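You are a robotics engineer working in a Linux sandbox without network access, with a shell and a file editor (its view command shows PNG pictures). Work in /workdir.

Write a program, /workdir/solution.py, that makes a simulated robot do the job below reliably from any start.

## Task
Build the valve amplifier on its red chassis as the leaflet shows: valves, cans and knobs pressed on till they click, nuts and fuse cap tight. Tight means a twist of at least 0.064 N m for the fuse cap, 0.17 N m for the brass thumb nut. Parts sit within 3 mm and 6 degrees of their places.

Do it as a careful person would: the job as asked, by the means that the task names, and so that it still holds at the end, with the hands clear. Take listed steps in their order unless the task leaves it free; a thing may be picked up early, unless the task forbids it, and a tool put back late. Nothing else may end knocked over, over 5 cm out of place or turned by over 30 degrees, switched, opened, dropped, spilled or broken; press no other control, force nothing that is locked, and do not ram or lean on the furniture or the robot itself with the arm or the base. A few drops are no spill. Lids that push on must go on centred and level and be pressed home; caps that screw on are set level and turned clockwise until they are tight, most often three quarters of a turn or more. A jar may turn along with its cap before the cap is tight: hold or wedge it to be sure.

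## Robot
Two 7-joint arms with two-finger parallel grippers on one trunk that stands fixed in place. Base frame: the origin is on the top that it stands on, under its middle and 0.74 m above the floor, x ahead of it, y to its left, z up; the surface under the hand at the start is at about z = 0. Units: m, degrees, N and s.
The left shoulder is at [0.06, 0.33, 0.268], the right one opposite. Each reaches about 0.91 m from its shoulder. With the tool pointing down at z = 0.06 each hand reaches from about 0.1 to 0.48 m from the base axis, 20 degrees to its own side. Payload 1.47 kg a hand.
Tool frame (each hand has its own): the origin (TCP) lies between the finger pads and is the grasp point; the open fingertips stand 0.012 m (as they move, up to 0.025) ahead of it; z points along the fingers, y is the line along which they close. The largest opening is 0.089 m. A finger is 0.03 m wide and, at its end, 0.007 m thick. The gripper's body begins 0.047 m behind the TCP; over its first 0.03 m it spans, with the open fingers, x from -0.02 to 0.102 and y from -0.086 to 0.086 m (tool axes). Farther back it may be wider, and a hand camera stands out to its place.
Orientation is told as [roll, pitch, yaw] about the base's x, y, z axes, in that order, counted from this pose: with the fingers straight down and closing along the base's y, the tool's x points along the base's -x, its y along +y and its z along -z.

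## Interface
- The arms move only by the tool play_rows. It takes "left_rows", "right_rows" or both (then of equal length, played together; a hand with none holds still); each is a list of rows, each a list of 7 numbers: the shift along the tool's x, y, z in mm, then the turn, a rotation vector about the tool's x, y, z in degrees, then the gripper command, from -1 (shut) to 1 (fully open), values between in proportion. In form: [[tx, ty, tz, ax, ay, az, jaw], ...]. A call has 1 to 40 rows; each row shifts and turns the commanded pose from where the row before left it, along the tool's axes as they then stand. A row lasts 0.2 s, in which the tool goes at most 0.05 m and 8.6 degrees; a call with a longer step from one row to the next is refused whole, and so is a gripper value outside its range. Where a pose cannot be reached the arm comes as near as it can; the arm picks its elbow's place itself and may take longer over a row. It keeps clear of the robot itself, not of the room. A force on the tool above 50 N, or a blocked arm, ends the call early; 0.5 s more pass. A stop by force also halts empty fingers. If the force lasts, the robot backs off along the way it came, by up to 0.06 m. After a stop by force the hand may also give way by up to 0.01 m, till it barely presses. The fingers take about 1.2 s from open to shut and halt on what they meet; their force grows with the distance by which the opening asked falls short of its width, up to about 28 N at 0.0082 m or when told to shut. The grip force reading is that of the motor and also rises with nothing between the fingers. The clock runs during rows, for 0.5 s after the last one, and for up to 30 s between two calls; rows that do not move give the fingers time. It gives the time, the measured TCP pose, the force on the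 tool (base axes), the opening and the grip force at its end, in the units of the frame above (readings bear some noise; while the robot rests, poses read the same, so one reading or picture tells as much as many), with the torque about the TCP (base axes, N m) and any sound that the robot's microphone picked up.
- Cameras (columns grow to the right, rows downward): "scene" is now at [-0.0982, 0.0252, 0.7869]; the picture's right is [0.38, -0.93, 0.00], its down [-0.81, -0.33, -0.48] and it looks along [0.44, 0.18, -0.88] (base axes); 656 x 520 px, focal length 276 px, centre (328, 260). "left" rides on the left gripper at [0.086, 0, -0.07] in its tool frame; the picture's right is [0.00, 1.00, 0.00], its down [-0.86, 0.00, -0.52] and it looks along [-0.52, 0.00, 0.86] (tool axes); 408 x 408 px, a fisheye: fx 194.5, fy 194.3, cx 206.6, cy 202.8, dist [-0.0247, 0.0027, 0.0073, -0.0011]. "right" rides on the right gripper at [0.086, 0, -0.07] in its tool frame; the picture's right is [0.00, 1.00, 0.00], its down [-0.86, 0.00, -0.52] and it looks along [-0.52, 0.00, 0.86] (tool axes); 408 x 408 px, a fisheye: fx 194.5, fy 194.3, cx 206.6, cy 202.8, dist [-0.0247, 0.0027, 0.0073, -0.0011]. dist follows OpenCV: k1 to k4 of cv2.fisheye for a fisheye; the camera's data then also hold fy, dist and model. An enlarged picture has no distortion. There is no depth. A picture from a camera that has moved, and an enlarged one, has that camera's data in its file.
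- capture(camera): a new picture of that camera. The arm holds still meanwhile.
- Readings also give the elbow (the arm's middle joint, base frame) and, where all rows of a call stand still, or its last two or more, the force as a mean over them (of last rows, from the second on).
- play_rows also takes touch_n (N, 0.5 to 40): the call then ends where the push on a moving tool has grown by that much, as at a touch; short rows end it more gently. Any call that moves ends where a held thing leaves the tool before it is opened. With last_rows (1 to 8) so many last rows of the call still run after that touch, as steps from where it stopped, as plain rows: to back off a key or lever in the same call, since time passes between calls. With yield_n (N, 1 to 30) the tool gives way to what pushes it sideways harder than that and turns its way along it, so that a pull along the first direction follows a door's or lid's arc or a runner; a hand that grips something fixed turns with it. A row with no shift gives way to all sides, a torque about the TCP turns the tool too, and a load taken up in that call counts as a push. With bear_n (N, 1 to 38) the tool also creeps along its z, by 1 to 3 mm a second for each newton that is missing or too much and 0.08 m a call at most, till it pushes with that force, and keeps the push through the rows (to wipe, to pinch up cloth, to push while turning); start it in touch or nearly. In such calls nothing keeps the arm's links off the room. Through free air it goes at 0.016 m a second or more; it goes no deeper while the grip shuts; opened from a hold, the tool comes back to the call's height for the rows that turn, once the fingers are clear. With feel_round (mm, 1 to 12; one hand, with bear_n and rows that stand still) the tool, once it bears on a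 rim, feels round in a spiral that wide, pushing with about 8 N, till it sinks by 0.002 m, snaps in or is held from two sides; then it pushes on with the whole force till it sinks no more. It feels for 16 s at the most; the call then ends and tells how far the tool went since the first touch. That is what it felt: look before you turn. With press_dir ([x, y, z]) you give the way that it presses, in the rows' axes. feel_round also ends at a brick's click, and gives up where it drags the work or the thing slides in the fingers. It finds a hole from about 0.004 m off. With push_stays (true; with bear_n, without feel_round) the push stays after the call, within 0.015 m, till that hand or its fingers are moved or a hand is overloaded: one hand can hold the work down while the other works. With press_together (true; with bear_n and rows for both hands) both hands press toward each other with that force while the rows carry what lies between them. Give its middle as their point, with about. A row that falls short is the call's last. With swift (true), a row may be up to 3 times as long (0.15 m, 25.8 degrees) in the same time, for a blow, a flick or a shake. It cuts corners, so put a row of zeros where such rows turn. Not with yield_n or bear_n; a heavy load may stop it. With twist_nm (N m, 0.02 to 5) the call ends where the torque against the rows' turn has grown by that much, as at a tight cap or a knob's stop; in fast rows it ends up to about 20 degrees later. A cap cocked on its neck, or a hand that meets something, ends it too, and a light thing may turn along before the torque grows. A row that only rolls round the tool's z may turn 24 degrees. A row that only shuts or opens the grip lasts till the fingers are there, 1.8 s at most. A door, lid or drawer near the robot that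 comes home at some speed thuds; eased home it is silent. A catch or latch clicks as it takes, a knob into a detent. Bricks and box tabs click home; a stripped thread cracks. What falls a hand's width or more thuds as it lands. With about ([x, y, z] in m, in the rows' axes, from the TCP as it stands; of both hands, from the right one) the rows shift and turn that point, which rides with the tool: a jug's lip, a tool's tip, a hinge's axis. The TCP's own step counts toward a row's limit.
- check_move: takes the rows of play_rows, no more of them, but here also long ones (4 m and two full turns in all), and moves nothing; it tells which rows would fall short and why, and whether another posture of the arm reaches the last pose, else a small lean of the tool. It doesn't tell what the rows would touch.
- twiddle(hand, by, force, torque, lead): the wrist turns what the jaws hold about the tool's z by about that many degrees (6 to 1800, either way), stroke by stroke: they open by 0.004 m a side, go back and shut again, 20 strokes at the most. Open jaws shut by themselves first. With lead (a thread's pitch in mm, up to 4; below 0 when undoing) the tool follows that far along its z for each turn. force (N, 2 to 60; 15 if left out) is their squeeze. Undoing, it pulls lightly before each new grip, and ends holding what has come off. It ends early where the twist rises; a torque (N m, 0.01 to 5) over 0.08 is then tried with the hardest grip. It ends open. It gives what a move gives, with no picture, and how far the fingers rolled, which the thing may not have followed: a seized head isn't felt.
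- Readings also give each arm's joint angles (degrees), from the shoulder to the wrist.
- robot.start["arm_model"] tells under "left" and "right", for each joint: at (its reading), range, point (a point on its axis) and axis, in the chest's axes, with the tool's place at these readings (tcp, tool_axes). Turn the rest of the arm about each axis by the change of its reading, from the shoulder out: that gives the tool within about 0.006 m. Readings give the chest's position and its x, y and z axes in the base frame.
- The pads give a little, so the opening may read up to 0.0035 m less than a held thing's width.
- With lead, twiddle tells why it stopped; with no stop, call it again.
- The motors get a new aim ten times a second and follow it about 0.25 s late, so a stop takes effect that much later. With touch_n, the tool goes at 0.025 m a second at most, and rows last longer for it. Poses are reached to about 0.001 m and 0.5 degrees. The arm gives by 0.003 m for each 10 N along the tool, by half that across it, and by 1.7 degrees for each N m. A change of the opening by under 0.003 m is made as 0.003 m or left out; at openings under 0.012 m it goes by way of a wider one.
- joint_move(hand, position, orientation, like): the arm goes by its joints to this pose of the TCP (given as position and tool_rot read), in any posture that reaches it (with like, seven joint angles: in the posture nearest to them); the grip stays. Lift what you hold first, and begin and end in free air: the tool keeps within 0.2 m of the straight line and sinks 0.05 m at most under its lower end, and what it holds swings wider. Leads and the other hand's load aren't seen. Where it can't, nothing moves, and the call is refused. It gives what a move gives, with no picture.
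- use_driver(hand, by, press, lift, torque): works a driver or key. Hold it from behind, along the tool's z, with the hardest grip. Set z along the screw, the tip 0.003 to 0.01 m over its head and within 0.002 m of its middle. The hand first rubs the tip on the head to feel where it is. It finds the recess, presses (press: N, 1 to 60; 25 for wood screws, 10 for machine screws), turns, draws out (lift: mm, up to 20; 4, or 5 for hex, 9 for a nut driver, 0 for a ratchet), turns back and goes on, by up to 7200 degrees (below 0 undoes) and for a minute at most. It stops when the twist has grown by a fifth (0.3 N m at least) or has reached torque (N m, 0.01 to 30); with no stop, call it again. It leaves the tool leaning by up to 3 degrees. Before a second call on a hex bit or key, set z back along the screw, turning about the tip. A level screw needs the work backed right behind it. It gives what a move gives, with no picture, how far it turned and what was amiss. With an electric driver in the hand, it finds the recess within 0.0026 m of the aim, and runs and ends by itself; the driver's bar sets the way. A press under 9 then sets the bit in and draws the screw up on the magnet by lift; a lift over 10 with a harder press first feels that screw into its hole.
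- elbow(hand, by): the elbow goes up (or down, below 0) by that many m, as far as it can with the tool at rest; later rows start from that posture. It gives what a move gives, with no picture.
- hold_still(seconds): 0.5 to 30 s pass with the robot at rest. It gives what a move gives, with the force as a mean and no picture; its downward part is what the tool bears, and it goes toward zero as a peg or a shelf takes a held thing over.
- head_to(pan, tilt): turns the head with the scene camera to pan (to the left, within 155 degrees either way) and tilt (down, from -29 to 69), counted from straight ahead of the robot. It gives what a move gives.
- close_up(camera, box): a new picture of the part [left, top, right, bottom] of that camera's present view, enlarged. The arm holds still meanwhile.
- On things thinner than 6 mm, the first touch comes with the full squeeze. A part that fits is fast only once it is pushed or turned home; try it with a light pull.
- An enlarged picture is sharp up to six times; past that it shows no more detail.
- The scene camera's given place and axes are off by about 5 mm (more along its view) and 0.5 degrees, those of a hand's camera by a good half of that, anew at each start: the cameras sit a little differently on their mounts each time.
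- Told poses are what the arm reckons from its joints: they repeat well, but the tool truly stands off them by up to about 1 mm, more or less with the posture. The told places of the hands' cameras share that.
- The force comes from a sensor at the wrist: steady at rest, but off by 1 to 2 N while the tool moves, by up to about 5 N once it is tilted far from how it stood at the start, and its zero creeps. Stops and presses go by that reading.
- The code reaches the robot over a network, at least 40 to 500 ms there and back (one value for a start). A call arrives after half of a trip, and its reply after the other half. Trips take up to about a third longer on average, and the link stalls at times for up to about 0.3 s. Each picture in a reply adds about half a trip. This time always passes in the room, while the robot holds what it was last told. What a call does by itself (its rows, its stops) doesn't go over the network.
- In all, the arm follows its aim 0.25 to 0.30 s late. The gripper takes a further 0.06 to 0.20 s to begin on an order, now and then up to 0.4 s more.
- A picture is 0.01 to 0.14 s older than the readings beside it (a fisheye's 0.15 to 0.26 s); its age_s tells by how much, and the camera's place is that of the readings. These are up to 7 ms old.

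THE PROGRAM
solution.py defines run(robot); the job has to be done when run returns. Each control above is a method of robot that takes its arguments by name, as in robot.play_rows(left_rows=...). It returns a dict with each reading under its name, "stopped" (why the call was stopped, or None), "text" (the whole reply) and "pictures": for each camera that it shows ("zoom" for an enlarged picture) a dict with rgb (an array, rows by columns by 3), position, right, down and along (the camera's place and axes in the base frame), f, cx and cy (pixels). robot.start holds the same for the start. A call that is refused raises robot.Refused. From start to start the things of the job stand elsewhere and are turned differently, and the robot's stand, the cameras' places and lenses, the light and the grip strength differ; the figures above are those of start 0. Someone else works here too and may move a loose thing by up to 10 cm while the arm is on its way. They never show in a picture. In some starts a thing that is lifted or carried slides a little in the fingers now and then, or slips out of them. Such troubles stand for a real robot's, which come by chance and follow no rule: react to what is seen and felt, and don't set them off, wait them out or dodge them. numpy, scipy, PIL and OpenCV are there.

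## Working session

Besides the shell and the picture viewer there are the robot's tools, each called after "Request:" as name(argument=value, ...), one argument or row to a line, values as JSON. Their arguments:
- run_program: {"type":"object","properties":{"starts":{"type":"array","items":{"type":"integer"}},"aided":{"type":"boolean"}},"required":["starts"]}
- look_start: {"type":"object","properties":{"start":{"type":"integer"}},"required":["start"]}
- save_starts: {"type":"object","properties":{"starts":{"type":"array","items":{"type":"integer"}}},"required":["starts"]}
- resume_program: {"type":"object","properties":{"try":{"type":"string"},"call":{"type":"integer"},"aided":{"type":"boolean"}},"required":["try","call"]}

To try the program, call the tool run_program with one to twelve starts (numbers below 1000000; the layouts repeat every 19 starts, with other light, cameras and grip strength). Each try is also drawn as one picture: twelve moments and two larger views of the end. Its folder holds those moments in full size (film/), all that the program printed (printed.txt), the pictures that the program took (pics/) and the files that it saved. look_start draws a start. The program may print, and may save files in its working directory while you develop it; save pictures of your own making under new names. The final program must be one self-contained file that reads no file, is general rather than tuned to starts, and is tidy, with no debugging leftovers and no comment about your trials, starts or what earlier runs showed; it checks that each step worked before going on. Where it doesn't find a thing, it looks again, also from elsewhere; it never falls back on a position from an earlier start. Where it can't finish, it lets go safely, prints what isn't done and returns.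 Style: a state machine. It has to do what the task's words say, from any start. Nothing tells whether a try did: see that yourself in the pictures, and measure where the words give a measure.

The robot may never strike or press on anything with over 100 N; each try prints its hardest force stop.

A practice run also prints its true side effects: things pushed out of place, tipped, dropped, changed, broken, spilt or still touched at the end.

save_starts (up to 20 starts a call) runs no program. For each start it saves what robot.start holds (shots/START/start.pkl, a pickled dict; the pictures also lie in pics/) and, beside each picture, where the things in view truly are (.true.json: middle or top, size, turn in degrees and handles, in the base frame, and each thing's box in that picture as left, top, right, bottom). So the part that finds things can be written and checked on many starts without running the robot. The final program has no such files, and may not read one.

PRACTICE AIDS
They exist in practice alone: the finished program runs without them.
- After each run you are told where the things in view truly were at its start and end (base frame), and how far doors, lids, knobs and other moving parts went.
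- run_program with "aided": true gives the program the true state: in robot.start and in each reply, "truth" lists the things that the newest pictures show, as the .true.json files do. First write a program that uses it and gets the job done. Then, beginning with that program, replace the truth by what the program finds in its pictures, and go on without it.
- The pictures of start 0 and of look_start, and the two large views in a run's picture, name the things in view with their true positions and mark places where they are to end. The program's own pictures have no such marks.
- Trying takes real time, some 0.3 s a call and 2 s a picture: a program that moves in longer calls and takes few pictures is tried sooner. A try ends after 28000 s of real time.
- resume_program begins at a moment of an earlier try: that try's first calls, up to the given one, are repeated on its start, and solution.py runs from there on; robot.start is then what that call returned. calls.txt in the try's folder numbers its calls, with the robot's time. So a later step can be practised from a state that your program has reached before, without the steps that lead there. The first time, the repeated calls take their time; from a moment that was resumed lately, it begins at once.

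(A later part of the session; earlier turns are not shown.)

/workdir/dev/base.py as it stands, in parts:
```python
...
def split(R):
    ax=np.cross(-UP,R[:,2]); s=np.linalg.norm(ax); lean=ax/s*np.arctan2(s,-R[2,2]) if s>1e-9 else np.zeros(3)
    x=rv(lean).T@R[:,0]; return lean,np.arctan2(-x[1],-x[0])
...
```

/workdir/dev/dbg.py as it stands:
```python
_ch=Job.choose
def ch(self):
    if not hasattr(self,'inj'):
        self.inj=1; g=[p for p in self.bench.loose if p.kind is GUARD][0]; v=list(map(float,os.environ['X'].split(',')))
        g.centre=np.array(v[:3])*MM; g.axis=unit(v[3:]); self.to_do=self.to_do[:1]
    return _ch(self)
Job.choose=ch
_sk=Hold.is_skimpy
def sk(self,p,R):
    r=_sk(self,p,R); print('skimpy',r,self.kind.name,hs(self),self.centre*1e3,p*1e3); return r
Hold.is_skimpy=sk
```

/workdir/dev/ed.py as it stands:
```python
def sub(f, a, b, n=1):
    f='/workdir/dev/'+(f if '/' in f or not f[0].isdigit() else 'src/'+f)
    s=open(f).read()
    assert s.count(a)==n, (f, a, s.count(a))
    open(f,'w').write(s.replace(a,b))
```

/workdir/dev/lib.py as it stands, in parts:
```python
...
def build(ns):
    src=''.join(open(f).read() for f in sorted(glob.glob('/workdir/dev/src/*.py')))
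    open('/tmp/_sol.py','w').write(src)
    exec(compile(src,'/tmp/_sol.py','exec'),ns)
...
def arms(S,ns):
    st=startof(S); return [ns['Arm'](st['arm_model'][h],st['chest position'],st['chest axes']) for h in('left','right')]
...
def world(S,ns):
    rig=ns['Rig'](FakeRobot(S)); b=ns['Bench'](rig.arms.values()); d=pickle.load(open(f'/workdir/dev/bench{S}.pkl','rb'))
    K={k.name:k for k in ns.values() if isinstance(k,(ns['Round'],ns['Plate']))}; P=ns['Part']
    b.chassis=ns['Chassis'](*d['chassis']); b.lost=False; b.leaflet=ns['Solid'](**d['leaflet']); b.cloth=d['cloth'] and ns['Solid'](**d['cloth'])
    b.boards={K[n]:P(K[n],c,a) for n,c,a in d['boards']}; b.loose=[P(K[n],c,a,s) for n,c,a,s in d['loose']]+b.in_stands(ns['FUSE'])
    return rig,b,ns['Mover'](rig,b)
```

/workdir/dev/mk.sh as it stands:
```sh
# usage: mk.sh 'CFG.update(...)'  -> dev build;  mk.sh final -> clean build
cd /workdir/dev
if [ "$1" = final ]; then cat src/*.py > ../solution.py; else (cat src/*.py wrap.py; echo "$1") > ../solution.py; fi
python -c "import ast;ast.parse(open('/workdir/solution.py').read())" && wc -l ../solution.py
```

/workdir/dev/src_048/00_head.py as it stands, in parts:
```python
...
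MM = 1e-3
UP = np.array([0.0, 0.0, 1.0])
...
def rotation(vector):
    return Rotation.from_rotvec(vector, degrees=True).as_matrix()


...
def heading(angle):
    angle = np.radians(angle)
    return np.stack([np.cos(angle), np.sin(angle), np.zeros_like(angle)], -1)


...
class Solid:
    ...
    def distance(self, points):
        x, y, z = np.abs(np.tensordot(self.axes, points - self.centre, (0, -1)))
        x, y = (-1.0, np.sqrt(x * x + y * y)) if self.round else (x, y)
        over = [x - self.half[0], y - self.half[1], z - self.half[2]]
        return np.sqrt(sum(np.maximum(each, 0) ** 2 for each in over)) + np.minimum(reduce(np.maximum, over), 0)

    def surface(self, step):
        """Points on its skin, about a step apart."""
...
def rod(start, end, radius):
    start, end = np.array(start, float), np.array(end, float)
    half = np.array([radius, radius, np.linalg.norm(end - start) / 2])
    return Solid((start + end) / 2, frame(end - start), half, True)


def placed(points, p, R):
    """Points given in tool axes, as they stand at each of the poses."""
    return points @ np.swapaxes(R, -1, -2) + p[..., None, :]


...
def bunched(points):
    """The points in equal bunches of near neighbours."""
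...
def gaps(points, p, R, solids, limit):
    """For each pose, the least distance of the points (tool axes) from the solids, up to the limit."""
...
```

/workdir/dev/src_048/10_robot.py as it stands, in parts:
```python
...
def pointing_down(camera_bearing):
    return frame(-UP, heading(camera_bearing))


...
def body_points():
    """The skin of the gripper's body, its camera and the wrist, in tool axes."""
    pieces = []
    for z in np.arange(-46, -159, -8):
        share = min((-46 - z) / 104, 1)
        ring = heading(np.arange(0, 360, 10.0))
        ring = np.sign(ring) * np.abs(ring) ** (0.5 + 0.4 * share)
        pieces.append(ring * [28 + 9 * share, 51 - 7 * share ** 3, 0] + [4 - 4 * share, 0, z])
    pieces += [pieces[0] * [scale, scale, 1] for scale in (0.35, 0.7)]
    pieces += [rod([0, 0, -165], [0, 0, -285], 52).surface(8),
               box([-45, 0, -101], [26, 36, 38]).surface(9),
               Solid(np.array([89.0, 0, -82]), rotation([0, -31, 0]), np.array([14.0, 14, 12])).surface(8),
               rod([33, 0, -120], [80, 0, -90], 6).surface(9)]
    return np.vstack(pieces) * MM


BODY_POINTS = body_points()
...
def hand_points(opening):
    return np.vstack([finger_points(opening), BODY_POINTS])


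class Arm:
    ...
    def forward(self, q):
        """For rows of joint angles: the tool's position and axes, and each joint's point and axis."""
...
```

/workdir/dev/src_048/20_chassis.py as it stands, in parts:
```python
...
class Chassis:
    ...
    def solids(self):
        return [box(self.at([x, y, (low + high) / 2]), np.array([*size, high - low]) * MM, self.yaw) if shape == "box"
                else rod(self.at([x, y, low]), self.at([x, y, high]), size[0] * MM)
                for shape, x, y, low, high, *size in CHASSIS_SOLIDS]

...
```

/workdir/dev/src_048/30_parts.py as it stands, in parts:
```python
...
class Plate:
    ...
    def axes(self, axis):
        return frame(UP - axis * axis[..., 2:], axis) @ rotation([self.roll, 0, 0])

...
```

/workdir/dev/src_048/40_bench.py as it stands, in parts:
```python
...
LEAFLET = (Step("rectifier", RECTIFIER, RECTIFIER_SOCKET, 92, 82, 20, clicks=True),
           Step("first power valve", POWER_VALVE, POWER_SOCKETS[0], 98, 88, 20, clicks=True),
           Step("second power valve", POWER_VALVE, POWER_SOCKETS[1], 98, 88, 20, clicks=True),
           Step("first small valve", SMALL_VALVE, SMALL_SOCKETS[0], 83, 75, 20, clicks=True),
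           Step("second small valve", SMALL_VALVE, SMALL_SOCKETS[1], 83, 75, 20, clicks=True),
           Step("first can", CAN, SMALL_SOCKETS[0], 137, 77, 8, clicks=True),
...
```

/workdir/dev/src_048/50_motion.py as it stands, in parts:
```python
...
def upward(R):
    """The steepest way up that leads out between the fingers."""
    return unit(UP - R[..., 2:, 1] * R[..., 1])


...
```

```bash
cd /workdir/runs; ls 048_start608 048_start608/film; ls 048_start608/pics | wc -l; head -5 048_start608/calls.txt; grep -n -i "stop\|force" 048_start608/calls.txt | head; cat 048_start608/printed.txt; cmp <(cat ../dev/src/*.py) ../solution.py && echo same
```

```text
048_start608:
calls.txt
film
film.png
pics
printed.txt
solution.py

048_start608/film:
00_0s.png
01_53s.png
02_113s.png
03_161s.png
04_255s.png
05_401s.png
06_611s.png
07_801s.png
08_989s.png
09_1159s.png
10_1425s.png
11_1714s.png
212
1 0.4 s check_move
2 2.8 s play_rows
3 3.1 s check_move
4 4.9 s play_rows
5 5.2 s close_up
second small valve: the fingers met something on their way to the part
The amplifier is built.
same
```

View /workdir/runs/048_start608/film.png

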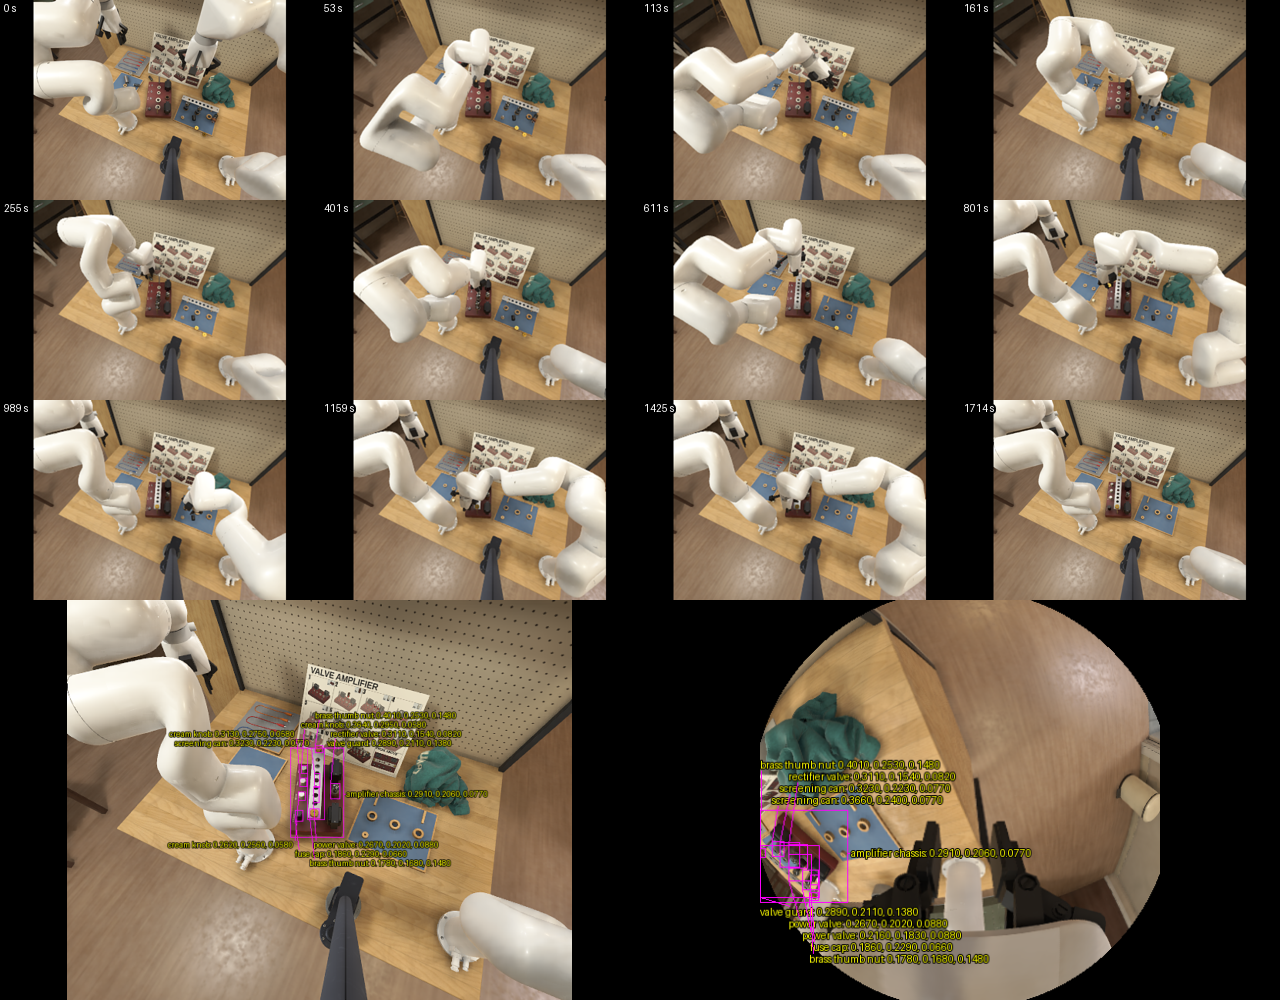

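```bash
cd /workdir/dev; cat > endcheck.py <<'E'
import numpy as np
# chassis x y yaw | fuse | guard(+yaw) | small x2 | can x2 | power x2 | rect | knob x3 | cap | nut x2   (mm, from the run report)
D={600:"275 225 -90|f 216 134 61|g 270 226 138 -90|s 270 306 75|s 270 261 75|c 270 307 77|c 270 261 77|p 270 201 88|p 270 147 88|r 331 225 82|k 218 215 58|k 218 325 58|k 218 270 58|u 216 135 66|n 270 106 148|n 270 344 148",
601:"275 225 -90|f 217 135 61|g 271 225 138 90|s 270 261 75|s 270 308 75|c 270 261 77|c 270 307 77|p 270 147 88|p 270 201 88|r 331 225 82|k 218 325 58|k 218 215 58|k 218 270 58|u 216 135 66|n 270 344 148|n 270 106 148",
602:"303 228 16|f 406 195 61|g 305 223 138 -165|s 270 213 75|s 226 201 75|c 270 214 77|c 226 201 77|p 380 244 88|p 328 230 88|r 289 282 82|k 328 176 58|k 222 146 58|k 275 161 58|u 406 195 66|n 190 191 148|n 419 255 148",
603:"275 225 -90|g 269 224 138 90|s 270 261 75|s 270 307 75|c 270 307 77|c 270 261 77|p 270 201 88|p 269 147 88|r 331 224 82|k 218 325 58|k 218 270 58|k 218 215 58|u 215 135 66|n 270 344 148|n 269 106 148",
604:"292 208 22|f 398 188 61|g 294 203 138 22|s 218 172 75|s 260 190 75|c 261 189 77|c 218 172 77|p 366 233 88|p 316 213 88|r 271 260 82|k 323 159 58|k 221 117 58|k 272 138 58|u 398 188 66|n 184 158 148|n 404 249 148",
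605:"284 204 176|f 199 270 61|g 284 210 138 176|s 366 204 75|s 320 207 75|c 366 203 77|c 320 207 77|p 260 211 88|p 207 215 88|r 281 149 82|k 278 262 58|k 333 258 58|k 388 254 58|u 198 270 66|n 166 218 148|n 403 201 148",
606:"299 256 -7|f 380 186 61|g 298 250 138 173|s 262 255 75|s 217 261 75|c 217 261 77|c 262 255 77|p 322 248 88|p 376 241 88|r 306 311 82|k 302 198 58|k 247 204 58|k 192 211 58|u 381 186 66|n 180 265 148|n 416 236 148",
607:"296 250 178|f 209 312 61|g 297 255 138 -2|s 378 252 75|s 333 254 75|c 332 254 77|c 378 252 77|p 272 256 88|p 219 259 88|r 294 194 82|k 398 303 58|k 343 305 58|k 288 307 58|u 208 313 66|n 177 260 148|n 415 251 148",
608:"291 206 -159|f 186 230 61|g 289 211 138 21|s 366 240 75|s 323 223 75|c 366 240 77|c 323 223 77|p 267 202 88|p 216 183 88|r 311 154 82|k 262 256 58|k 313 275 58|k 364 295 58|u 186 229 66|n 401 253 148|n 178 168 148",
609:"285 213 -90|f 225 124 61|g 280 214 138 -90|s 280 295 75|s 279 249 75|c 280 249 77|c 279 295 77|p 280 189 88|p 280 135 88|r 341 213 82|k 228 258 58|k 228 203 58|k 227 313 58|u 226 123 66|n 279 332 148|n 280 94 148",
610:"297 195 -2|f 384 132 61|g 296 190 138 -2|s 215 194 75|s 261 192 75|c 261 192 77|c 215 194 77|p 322 189 88|p 375 187 88|r 300 250 82|k 250 140 58|k 305 138 58|k 195 143 58|u 384 133 66|n 416 185 148|n 178 195 148",
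611:"275 225 -90|f 216 134 61|g 270 224 138 90|s 270 261 75|s 270 307 75|c 270 307 77|c 270 261 77|p 270 201 88|p 270 147 88|r 332 225 82|k 218 215 58|k 218 270 58|k 218 325 58|u 216 135 66|n 270 106 148|n 270 344 148"}
P=dict(f=[(90,-59,61)],g=[(0,-5,138)],s=[(-82,-5,75),(-36,-5,75)],c=[(-82,-5,77),(-36,-5,77)],p=[(24,-5,88),(78,-5,88)],r=[(0,56,82)],k=[(x,-57,58) for x in(-100,-45,10)],u=[(90,-59,66)],n=[(-119,-5,148),(119,-5,148)])
for S,t in D.items():
    h,*ps=t.split('|'); x,y,a=map(float,h.split()); c,s=np.cos(np.radians(a)),np.sin(np.radians(a)); R=np.array([[c,-s,0],[s,c,0],[0,0,1]]); used=set(); e=[]
    for p in ps:
        k,*v=p.split(); v=list(map(float,v)); d=np.linalg.norm(np.array(P[k])-(np.array(v[:3])-[x,y,0])@R,axis=1); used.add((k,d.argmin())); e.append((d.min(),k))
        if k=='g': gy=(v[3]-a+90)%180-90
    print(S,len(used),'places filled, worst %.1f mm (%s)'%max(e),'guard yaw',gy)
E
python endcheck.py; cd ../runs; ls 048_start608/pics | sed -n 80,110p | tr '\n' ' '; awk '$2>225 && $2<330' 048_start608/calls.txt | awk '{printf "%s:%s:%s ",$1,$2,substr($4,1,5)}'; echo; ls 048_start603/pics | tail -42 | grep png | tr '\n' ' '
```

```text
600 15 places filled, worst 1.0 mm (g) guard yaw 0.0
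601 15 places filled, worst 1.0 mm (s) guard yaw 0.0
602 15 places filled, worst 1.4 mm (r) guard yaw -1.0
603 14 places filled, worst 1.4 mm (g) guard yaw 0.0
604 15 places filled, worst 1.1 mm (u) guard yaw 0.0
605 15 places filled, worst 1.3 mm (r) guard yaw 0.0
606 15 places filled, worst 1.2 mm (f) guard yaw 0.0
607 15 places filled, worst 1.5 mm (p) guard yaw 0.0
608 15 places filled, worst 1.2 mm (f) guard yaw 0.0
609 15 places filled, worst 1.4 mm (f) guard yaw 0.0
610 15 places filled, worst 1.5 mm (k) guard yaw 0.0
611 15 places filled, worst 1.0 mm (r) guard yaw 0.0
114_zoom.png 118_zoom.json 118_zoom.png 130_zoom.json 130_zoom.png 134_zoom.json 134_zoom.png 150_zoom.json 150_zoom.png 154_zoom.json 154_zoom.png 163_zoom.json 163_zoom.png 166_zoom.json 166_zoom.png 181_zoom.json 181_zoom.png 184_zoom.json 184_zoom.png 195_zoom.json 195_zoom.png 206_zoom.json 206_zoom.png 209_zoom.json 209_zoom.png 222_zoom.json 222_zoom.png 225_zoom.json 225_zoom.png 233_zoom.json 233_zoom.png 141:225.7:play_ 142:227.1:play_ 143:228.5:play_ 144:230.0:play_ 145:231.4:play_ 146:233.3:play_ 147:234.5:play_ 148:236.5:check 149:240.3:play_ 150:240.7:check 151:243.5:play_ 152:243.8:close 153:244.4:check 154:247.8:play_ 155:248.1:close 156:249.0:check 157:252.0:play_ 158:255.1:play_ 159:256.7:play_ 160:257.9:play_ 161:258.4:check 162:261.8:play_ 163:262.1:check 164:264.4:play_ 165:264.6:close 166:266.1:play_ 167:269.3:play_ 168:271.0:play_ 169:272.4:play_ 170:273.8:play_ 171:274.3:check 172:277.6:play_ 173:277.9:check 174:280.1:play_ 175:280.4:close 176:281.0:check 177:283.3:play_ 178:283.6:close 179:285.8:play_ 180:289.5:play_ 181:290.9:play_ 182:292.3:play_ 183:294.2:play_ 184:295.4:play_ 185:297.8:check 186:301.3:play_ 187:301.6:check 188:303.4:play_ 189:303.7:close 190:304.4:check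 191:306.6:play_ 192:306.9:close 193:309.3:check 194:312.3:play_ 195:314.6:play_ 196:316.0:play_ 197:316.5:check 198:319.9:play_ 199:320.2:close 200:320.9:check 201:324.7:play_ 202:325.0:close 203:327.9:check 
676_zoom.png 679_zoom.png 686_zoom.png 690_zoom.png 700_zoom.png 710_zoom.png 713_zoom.png 729_zoom.png 849_zoom.png 855_zoom.png 858_zoom.png 866_zoom.png 869_zoom.png 891_zoom.png 894_zoom.png 902_zoom.png 905_zoom.png 919_zoom.png 922_zoom.png 930_zoom.png 933_zoom.png 
```

```bash
cd /workdir; cp solution.py dev/final_048.py; ls runs/048_start603/pics | grep png | tail -34 | tr '\n' ' '; python - <<'E'
import cv2,glob,numpy as np
fs=sorted(glob.glob('runs/048_start603/pics/*_zoom.png'))[-28:-12]
ims=[]
for f in fs:
    im=cv2.resize(cv2.imread(f),(300,300),interpolation=cv2.INTER_AREA); cv2.putText(im,f.split('/')[-1][:3],(2,14),0,.5,(255,0,255),1); ims.append(im)
cv2.imwrite('pics/m.png',np.vstack([np.hstack(ims[i:i+4]) for i in range(0,16,4)]))
E
cat > solution.py <<'E'
def run(robot):
    print(robot.start["text"][:1500])
    robot.capture(camera="scene"); robot.capture(camera="left"); robot.capture(camera="right")
E
```

```text
423_zoom.png 434_zoom.png 437_zoom.png 453_zoom.png 567_zoom.png 574_zoom.png 577_zoom.png 586_zoom.png 589_zoom.png 598_zoom.png 655_zoom.png 662_zoom.png 665_zoom.png 676_zoom.png 679_zoom.png 686_zoom.png 690_zoom.png 700_zoom.png 710_zoom.png 713_zoom.png 729_zoom.png 849_zoom.png 855_zoom.png 858_zoom.png 866_zoom.png 869_zoom.png 891_zoom.png 894_zoom.png 902_zoom.png 905_zoom.png 919_zoom.png 922_zoom.png 930_zoom.png 933_zoom.png 
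```

View /workdir/pics/m.png

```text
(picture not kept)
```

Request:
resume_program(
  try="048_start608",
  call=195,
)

```text
start 608: the program ran to its end; ended at 316 s after 3 calls; force stops 1, the hardest at 50 N; side effects: none; picture: runs/049_start608/film.png
truly, at the start (base frame, m): amplifier chassis middle [0.291, 0.206, 0.077], turned -159.0 degrees; fuse middle [0.23, 0.01, 0.025], turned -90.0 degrees; valve guard middle [0.375, -0.07, 0.02], turned -90.0 degrees; small valve middle [0.444, 0.349, 0.011], turned 147.0 degrees; screening can middle [0.346, 0.51, 0.023], turned 131.0 degrees; power valve middle [0.305, 0.01, 0.053], turned -90.0 degrees; small valve middle [0.336, 0.412, 0.019], turned -166.0 degrees; screening can middle [0.181, 0.501, 0.021], turned 79.0 degrees; power valve middle [0.305, -0.07, 0.053], turned -90.0 degrees; rectifier valve middle [0.306, -0.185, 0.024], turned -13.0 degrees; cream knob middle [0.262, 0.649, 0.01], turned -92.0 degrees; cream knob middle [0.213, 0.371, 0.011], turned 170.0 degrees; cream knob middle [0.415, 0.51, 0.019], turned 90.0 degrees; fuse cap middle [0.255, -0.06, 0.021], turned 71.0 degrees; brass thumb nut middle [0.181, -0.152, 0.009], turned -4.0 degrees; brass thumb nut middle [0.198, -0.094, 0.016], turned 178.0 degrees
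truly, at the end (base frame, m): amplifier chassis middle [0.291, 0.206, 0.077], turned -159.0 degrees; valve guard middle [0.375, -0.07, 0.02], turned -90.0 degrees; small valve middle [0.367, 0.24, 0.075], turned -16.0 degrees; screening can middle [0.346, 0.51, 0.023], turned 131.0 degrees; power valve middle [0.267, 0.202, 0.088], turned -159.0 degrees; small valve middle [0.336, 0.412, 0.019], turned -166.0 degrees; screening can middle [0.181, 0.501, 0.021], turned 79.0 degrees; power valve middle [0.216, 0.183, 0.088], turned 160.0 degrees; rectifier valve middle [0.311, 0.154, 0.082], turned -50.0 degrees; cream knob middle [0.262, 0.649, 0.01], turned -92.0 degrees; cream knob middle [0.213, 0.371, 0.011], turned 170.0 degrees; cream knob middle [0.415, 0.51, 0.019], turned 90.0 degrees; fuse cap middle [0.254, -0.056, 0.02], turned 105.0 degrees; brass thumb nut middle [0.181, -0.152, 0.009], turned -4.0 degrees; brass thumb nut middle [0.198, -0.094, 0.016], turned 178.0 degrees; small valve board middle [0.3, 0.495, 0.009], turned -90.0 degrees
time: 314.6
left_position: [0.3432, 0.3871, 0.052]
left_tool_rot: [0.8, 44.2, -74.2]
left_ft_force: [-0.4, 0.0, 0.3]
left_wrist_torque: [-0.02, -0.04, -0.03]
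left_grip_width: 0.0365
left_grip_force: 0.0
left_joint angles: [-31.6, 7.3, 45.3, 149.7, -49.5, 62.9, 158.6]
left_elbow: [0.142, 0.337, 0.5541]
right_position: [0.3969, -0.4522, 0.2795]
right_tool_rot: [0.1, 0.0, 159.9]
right_ft_force: [-0.3, -0.3, 0.1]
right_wrist_torque: [0.04, -0.05, 0.01]
right_grip_width: 0.0305
right_grip_force: 0.1
right_joint angles: [25.4, -30.2, -37.0, 130.4, -18.3, 75.3, 17.2]
right_elbow: [-0.0271, -0.4061, 0.5419]
left joints allow a turn about the tool's z of: [340.0, -10.0]
chest position: [0.0001, 0.0001, 0.268]
chest axes: [[1.0, 0.0, 0.0], [0.0, 1.0, 0.0], [0.0, 0.0, 1.0]]
head pan, tilt: [24.0, 61.6]
stops so far: 1, the hardest at 50 N
stopped in row 8 (left hand): the force on the tool passed its limit at 50 N (the readings are from after the stop); the commanded pose is now the measured one
```

```bash
cd /workdir; cp dev/final_048.py solution.py; ls -d runs/049*; ls runs/049*/pics
```

```text
runs/049_start608
230_scene.json
230_scene.png
231_left.json
231_left.png
232_right.json
232_right.png
```

```bash
cd /workdir; python - <<'E'
import cv2,numpy as np
d='runs/049_start608/'
a=cv2.imread(d+'pics/230_scene.png')[60:300,130:430]; b=cv2.imread(d+'pics/231_left.png')
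cv2.imwrite('pics/m.png',np.hstack([cv2.resize(a,(750,600),interpolation=cv2.INTER_CUBIC),cv2.resize(b,(600,600),interpolation=cv2.INTER_CUBIC)]))
E
cd dev; python - <<'E'
from lib import *
build(globals())
S=100+(608-100)%19
rig,b,m=world(S,globals())
b.chassis=Chassis(.291,.206,-159)
p=np.array([.3432,.3871,.052]); R=Rotation.from_euler('xyz',[.8,44.2,-74.2],degrees=True).as_matrix()*[-1,1,-1]
pts=hand_points(.0365); P=placed(pts,p,R); b.fitted=list(LEAFLET[:4])
out=[]
for s in b.solids():
    d=s.distance(P); out.append((d.min(),s.centre*1e3,s.half*1e3,pts[d.argmin()]*1e3,P[d.argmin()]*1e3))
for o in sorted(out,key=lambda o:o[0])[:5]: print(round(o[0]*1e3,1),*(np.round(v) for v in o[1:]))
print(R.round(2)); q=np.array([[-31.6,7.3,45.3,149.7,-49.5,62.9,158.6]]); print((rig.arms['left'].forward(q)[2][0]*1e3).round())
E
```

```text
-1.0 [400. 253.  99.] [ 6.  6. 54.] [ -46.   24. -165.] [404. 250. 138.]
8.4 [341. 393.  18.] [10. 10.  3.] [-15. -18.  24.] [324. 388.  24.]
8.8 [335. 414.  20.] [10. 10. 19.] [-15. -18.  24.] [324. 388.  24.]
10.4 [364. 295.  52.] [3. 3. 8.] [-58.  -4. -82.] [366. 291.  70.]
11.7 [343. 388.  17.] [8. 8. 3.] [-15. -18.  24.] [324. 388.  24.]
[[-0.2   0.96 -0.18]
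 [ 0.69  0.26  0.67]
 [ 0.7   0.01 -0.72]]
[[ 60. 330. 268.]
 [ 60. 330. 268.]
 [ 92. 349. 559.]
 [142. 337. 554.]
 [346. 262. 278.]
 [346. 262. 278.]
 [370. 286. 159.]]
```

View /workdir/pics/m.png

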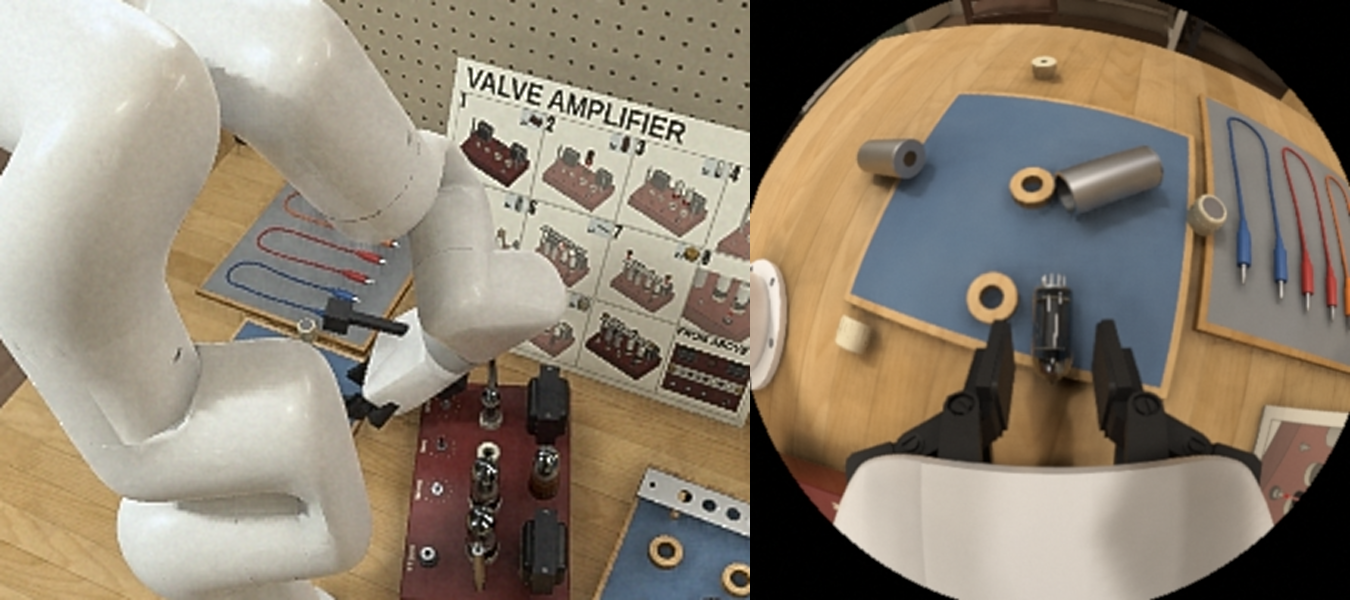

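```bash
cd /workdir/dev; cat > holes.py <<'E'
from lib import *
build(globals())
ch=Chassis(.291,.206,-159); post=[s for s in ch.solids() if s.top>.15 and s.centre[0]>.3][0]
p=np.array([.3432,.3871,.052]); R=Rotation.from_euler('xyz',[.8,44.2,-74.2],degrees=True).as_matrix()*[-1,1,-1]
def inside(L):   # depth of tool-frame points in the solid body and wrist, mm
    x,y,z=np.moveaxis(L*1e3,-1,0); s=np.clip((-46-z)/104,0,1); n=2/(.5+.4*s)
    r=(np.abs((x-4+4*s)/(28+9*s))**n+np.abs(y/(51-7*s**3))**n)**(1/n)
    return np.maximum(np.minimum.reduce([(1-r)*30,-46-z,z+165]),np.minimum.reduce([52-np.hypot(x,y),-165-z,z+285]))
A=np.linspace(post.centre*[1,1,0]+.045*UP,post.centre*[1,1,0]+.153*UP,30)
for dx in(-4,0,4): print(dx,[round(post.distance(placed(hand_points(.0365),p+[dx*MM,4*MM,-dz*MM],R)).min()*1e3,1) for dz in(0,5,10,15,20,25)])
rng=np.random.default_rng(0); N=60000
R=pointing_down(rng.uniform(0,360,N)); R=rotation(heading(rng.uniform(0,360,N))*rng.uniform(0,52,N)[:,None])@R
P=A[-1]+rng.uniform(-1,1,(N,3))*[.06,.06,.04]+R[:,:,2]*rng.uniform(.04,.24,N)[:,None]
deep=inside(np.einsum('nki,nij->nkj',A-P[:,None],R)).max(1)>0
g=gaps(hand_points(.0365),P[deep],R[deep],[post],.01)
print(len(BODY_POINTS),'points;',deep.sum(),'poses with the post inside;',(g>.0005).sum(),'pass as clear, best seeming gap',round(g.max()*1e3,1))
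E
python holes.py; python - <<'E'
from ed import sub
sub('10_robot.py','''    """The skin of the gripper's body, its camera and the wrist, in tool axes."""''','''    """The skin of the gripper's body, its camera and the wrist, in tool axes; too close-set for a post to pass through."""''')
sub('10_robot.py','''        ring = heading(np.arange(0, 360, 10.0))
        ring = np.sign(ring) * np.abs(ring) ** (0.5 + 0.4 * share)
''','''        ring = heading(np.arange(0, 360, 10.0))
        ring /= np.linalg.norm(ring, 2 / (0.5 + 0.4 * share), axis=1, keepdims=True)
''')
sub('10_robot.py','''for scale in (0.35, 0.7)]
    pieces += [rod([0, 0, -165], [0, 0, -285], 52).surface(8),
''','''for scale in (0.2, 0.4, 0.6, 0.8)]
    pieces += [45 * heading(np.arange(0, 360, 10.0)) - 165 * UP,
               rod([0, 0, -165], [0, 0, -285], 52).surface(8),
''')
E
echo new; python holes.py; python -c "
from lib import *
build(globals()); print(len(hand_points(.03)),len(hand_points(.08)),len(bunched(hand_points(.03)).reshape(-1,3)))"
```

```text
-4 [np.float64(-5.2), np.float64(-5.2), np.float64(-5.2), np.float64(-5.2), np.float64(-5.2), np.float64(-5.2)]
0 [np.float64(-2.1), np.float64(-2.1), np.float64(-2.1), np.float64(-2.1), np.float64(-2.1), np.float64(-2.1)]
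4 [np.float64(-2.4), np.float64(-2.4), np.float64(-2.4), np.float64(-2.4), np.float64(-2.4), np.float64(-2.4)]
1566 points; 33185 poses with the post inside; 3743 pass as clear, best seeming gap 10.0
new
-4 [np.float64(-5.2), np.float64(-5.2), np.float64(-5.2), np.float64(-5.2), np.float64(-5.2), np.float64(-5.2)]
0 [np.float64(-2.1), np.float64(-2.1), np.float64(-2.1), np.float64(-2.1), np.float64(-2.1), np.float64(-2.1)]
4 [np.float64(-4.4), np.float64(-4.4), np.float64(-4.4), np.float64(-4.4), np.float64(-4.4), np.float64(-4.4)]
1674 points; 33185 poses with the post inside; 3005 pass as clear, best seeming gap 10.0
2370 2370 4096
```

```bash
cd /workdir/dev; python - <<'E'
s=open('holes.py').read()
s=s.replace("for dx in(-4,0,4): print","#").replace("g=gaps(hand_points(.0365),P[deep],R[deep],[post],.01)","g=gaps(hand_points(.0365),P[deep],R[deep],[rod(post.centre*[1,1,0]-.3*UP,A[-1],.006)],.01)")
s+='''
N=4000; R=Rotation.from_euler('xyz',np.c_[np.zeros(N),np.full(N,45),rng.uniform(-77,-73,N)],degrees=True).as_matrix()*[-1,1,-1]
P=p+np.c_[rng.uniform(-4,4,(N,2)),rng.uniform(-25,-12,N)]*MM; g=np.full(N,.006)
for out,up in((0,0),(.015,0),(0,.025),(.04,0),(0,.06)): g=np.minimum(g,gaps(hand_points(.0365),P+out*upward(R)+up*UP,R,[post],.006))
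deep=inside(np.einsum('nki,nij->nkj',A-P[:,None],R)).max(1)
print('near the planned pose: post inside in',(deep>0).sum(),'; pass as clear',(g>.0005).sum(),'best',round(g.max()*1e3,1))
'''
open('holes.py','w').write(s)
E
echo new; python holes.py; cp src/10_robot.py /tmp/new10.py; cp src_048/10_robot.py src/; echo old; python holes.py; cp /tmp/new10.py src/10_robot.py
```

```text
new
1674 points; 33185 poses with the post inside; 0 pass as clear, best seeming gap 0.0
near the planned pose: post inside in 4000 ; pass as clear 0 best -0.4
old
1566 points; 33185 poses with the post inside; 802 pass as clear, best seeming gap 4.2
near the planned pose: post inside in 4000 ; pass as clear 1103 best 2.0
```

```bash
cd /workdir/dev; (timeout 560 python sim.py 114 108 107 104 > /tmp/s1.txt 2>&1 &) ; timeout 560 python sim.py 100 110 111 103 > /tmp/s2.txt 2>&1; sleep 15; cat /tmp/s1.txt /tmp/s2.txt | cut -c1-200
```

```text
114 second can  pick L phi30[9,56] lean48 | fit lean30 | t=308 cpu=45
114 first nut  pick L phi15[-3,40] lean13 | fit lean15 | tighten L 260 lean0 | t=479 cpu=55
114 middle knob  pick L phi-45[-12,36] lean30 | fit lean45 | t=1069 cpu=97
/tmp/_sol.py:312: UserWarning: Gimbal lock detected. Setting third angle to zero since it is not possible to uniquely determine all angles.
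  if self.call("play_rows", **{hand + "_rows": rows[first:first + 40]}, **options)["stopped"]:
The amplifier is built.
114 t=1150 calls=598 cpu=114 
108 first small valve  pick L end lean40 | put_down | pick R phi-90[-32,-2] lean0 | pass_over phi0[7,44] | fit lean0 | t=211 cpu=24
108 left knob  pick L phi-15[-6,37] lean15 | fit lean15 | t=984 cpu=97
The amplifier is built.
108 t=1020 calls=455 cpu=108 
107 middle knob  pick L phi-45[-8,39] lean45 | fit lean45 | t=951 cpu=93
107 left knob  pick L phi-45[-10,37] lean45 | fit lean45 | t=988 cpu=102
107 right knob  pick L phi30[-8,39] lean30 | fit lean30 | t=1021 cpu=112
The amplifier is built.
107 t=1026 calls=441 cpu=112 
104 second small valve  pick L phi45[-4,43] lean40 | put_down | pick R phi0[-12,25] lean0 | fit lean0 | t=259 cpu=32
104 middle knob  pick L phi-45[-10,37] lean45 | fit lean45 | t=961 cpu=93
104 left knob  pick L phi-45[-8,39] lean45 | fit lean45 | t=996 cpu=101
104 right knob  pick L phi30[-8,39] lean4 | fit lean30 | t=1027 cpu=110
The amplifier is built.
104 t=1031 calls=444 cpu=110 
100 second can  pick | clear_way | pick L phi-45[-8,39] lean45 | put_down | pick L end lean10 | put_down | pick R phi-90[-24,6] lean0 | pass_over phi0[16,53] | fit lean0 | t=395 cpu=86
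100 first nut  pick L phi-15[-5,39] lean15 | fit lean15 | tighten L 260 lean0 | t=571 cpu=97
100 left knob  pick L phi-45[-10,37] lean45 | fit lean45 | t=1033 cpu=141
100 right knob  pick L phi-30[-8,39] lean0 | fit lean30 | t=1064 cpu=149
The amplifier is built.
100 t=1068 calls=460 cpu=149 
110 first small valve  pick L phi-45[-4,43] lean33 | fit lean45 | t=168 cpu=18
110 second nut  pick R phi45[-12,36] lean46 | fit lean45 | tighten L 260 lean0 | t=638 cpu=60
110 fuse cap  pick R phi-90[-32,-2] lean2 | pass_over phi0[4,41] | fit lean0 | tighten L 60 lean15 | t=872 cpu=79
110 left knob  pick L phi-15[-6,37] lean15 | fit lean15 | t=933 cpu=97
The amplifier is built.
110 t=969 calls=419 cpu=108 
111 second power valve  pick R phi-90[-49,-19] lean10 | pass_over phi-15[-7,36] | fit lean15 | t=130 cpu=15
111 first nut  pick R phi45[-10,37] lean43 | fit lean45 | tighten L 300 lean0 | t=500 cpu=49
111 second nut  pick R phi105[-16,22] lean15 | put_down | pick R phi-90[-28,2] lean0 | pass_over phi0[2,39] | fit lean0 | tighten L 260 lean0 | t=675 cpu=62
The amplifier is built.
111 t=1047 calls=467 cpu=112 
103 second nut  pick R phi30[-7,40] lean14 | fit lean30 | tighten L 300 lean0 | t=663 cpu=63
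103 left knob  pick L phi-15[-8,36] lean15 | fit lean15 | t=1007 cpu=91
The amplifier is built.
103 t=1039 calls=480 cpu=98 
```

```bash
cd /workdir/dev; rm -rf src_050; cp -r src src_050; bash mk.sh final; cp ../solution.py final_050.py; diff final_048.py final_050.py; pgrep -f sim.py
```

```text
2427 ../solution.py
178c178
<     """The skin of the gripper's body, its camera and the wrist, in tool axes."""
---
>     """The skin of the gripper's body, its camera and the wrist, in tool axes; too close-set for a post to pass through."""
183c183
<         ring = np.sign(ring) * np.abs(ring) ** (0.5 + 0.4 * share)
---
>         ring /= np.linalg.norm(ring, 2 / (0.5 + 0.4 * share), axis=1, keepdims=True)
185,186c185,187
<     pieces += [pieces[0] * [scale, scale, 1] for scale in (0.35, 0.7)]
<     pieces += [rod([0, 0, -165], [0, 0, -285], 52).surface(8),
---
>     pieces += [pieces[0] * [scale, scale, 1] for scale in (0.2, 0.4, 0.6, 0.8)]
>     pieces += [45 * heading(np.arange(0, 360, 10.0)) - 165 * UP,
>                rod([0, 0, -165], [0, 0, -285], 52).surface(8),
```

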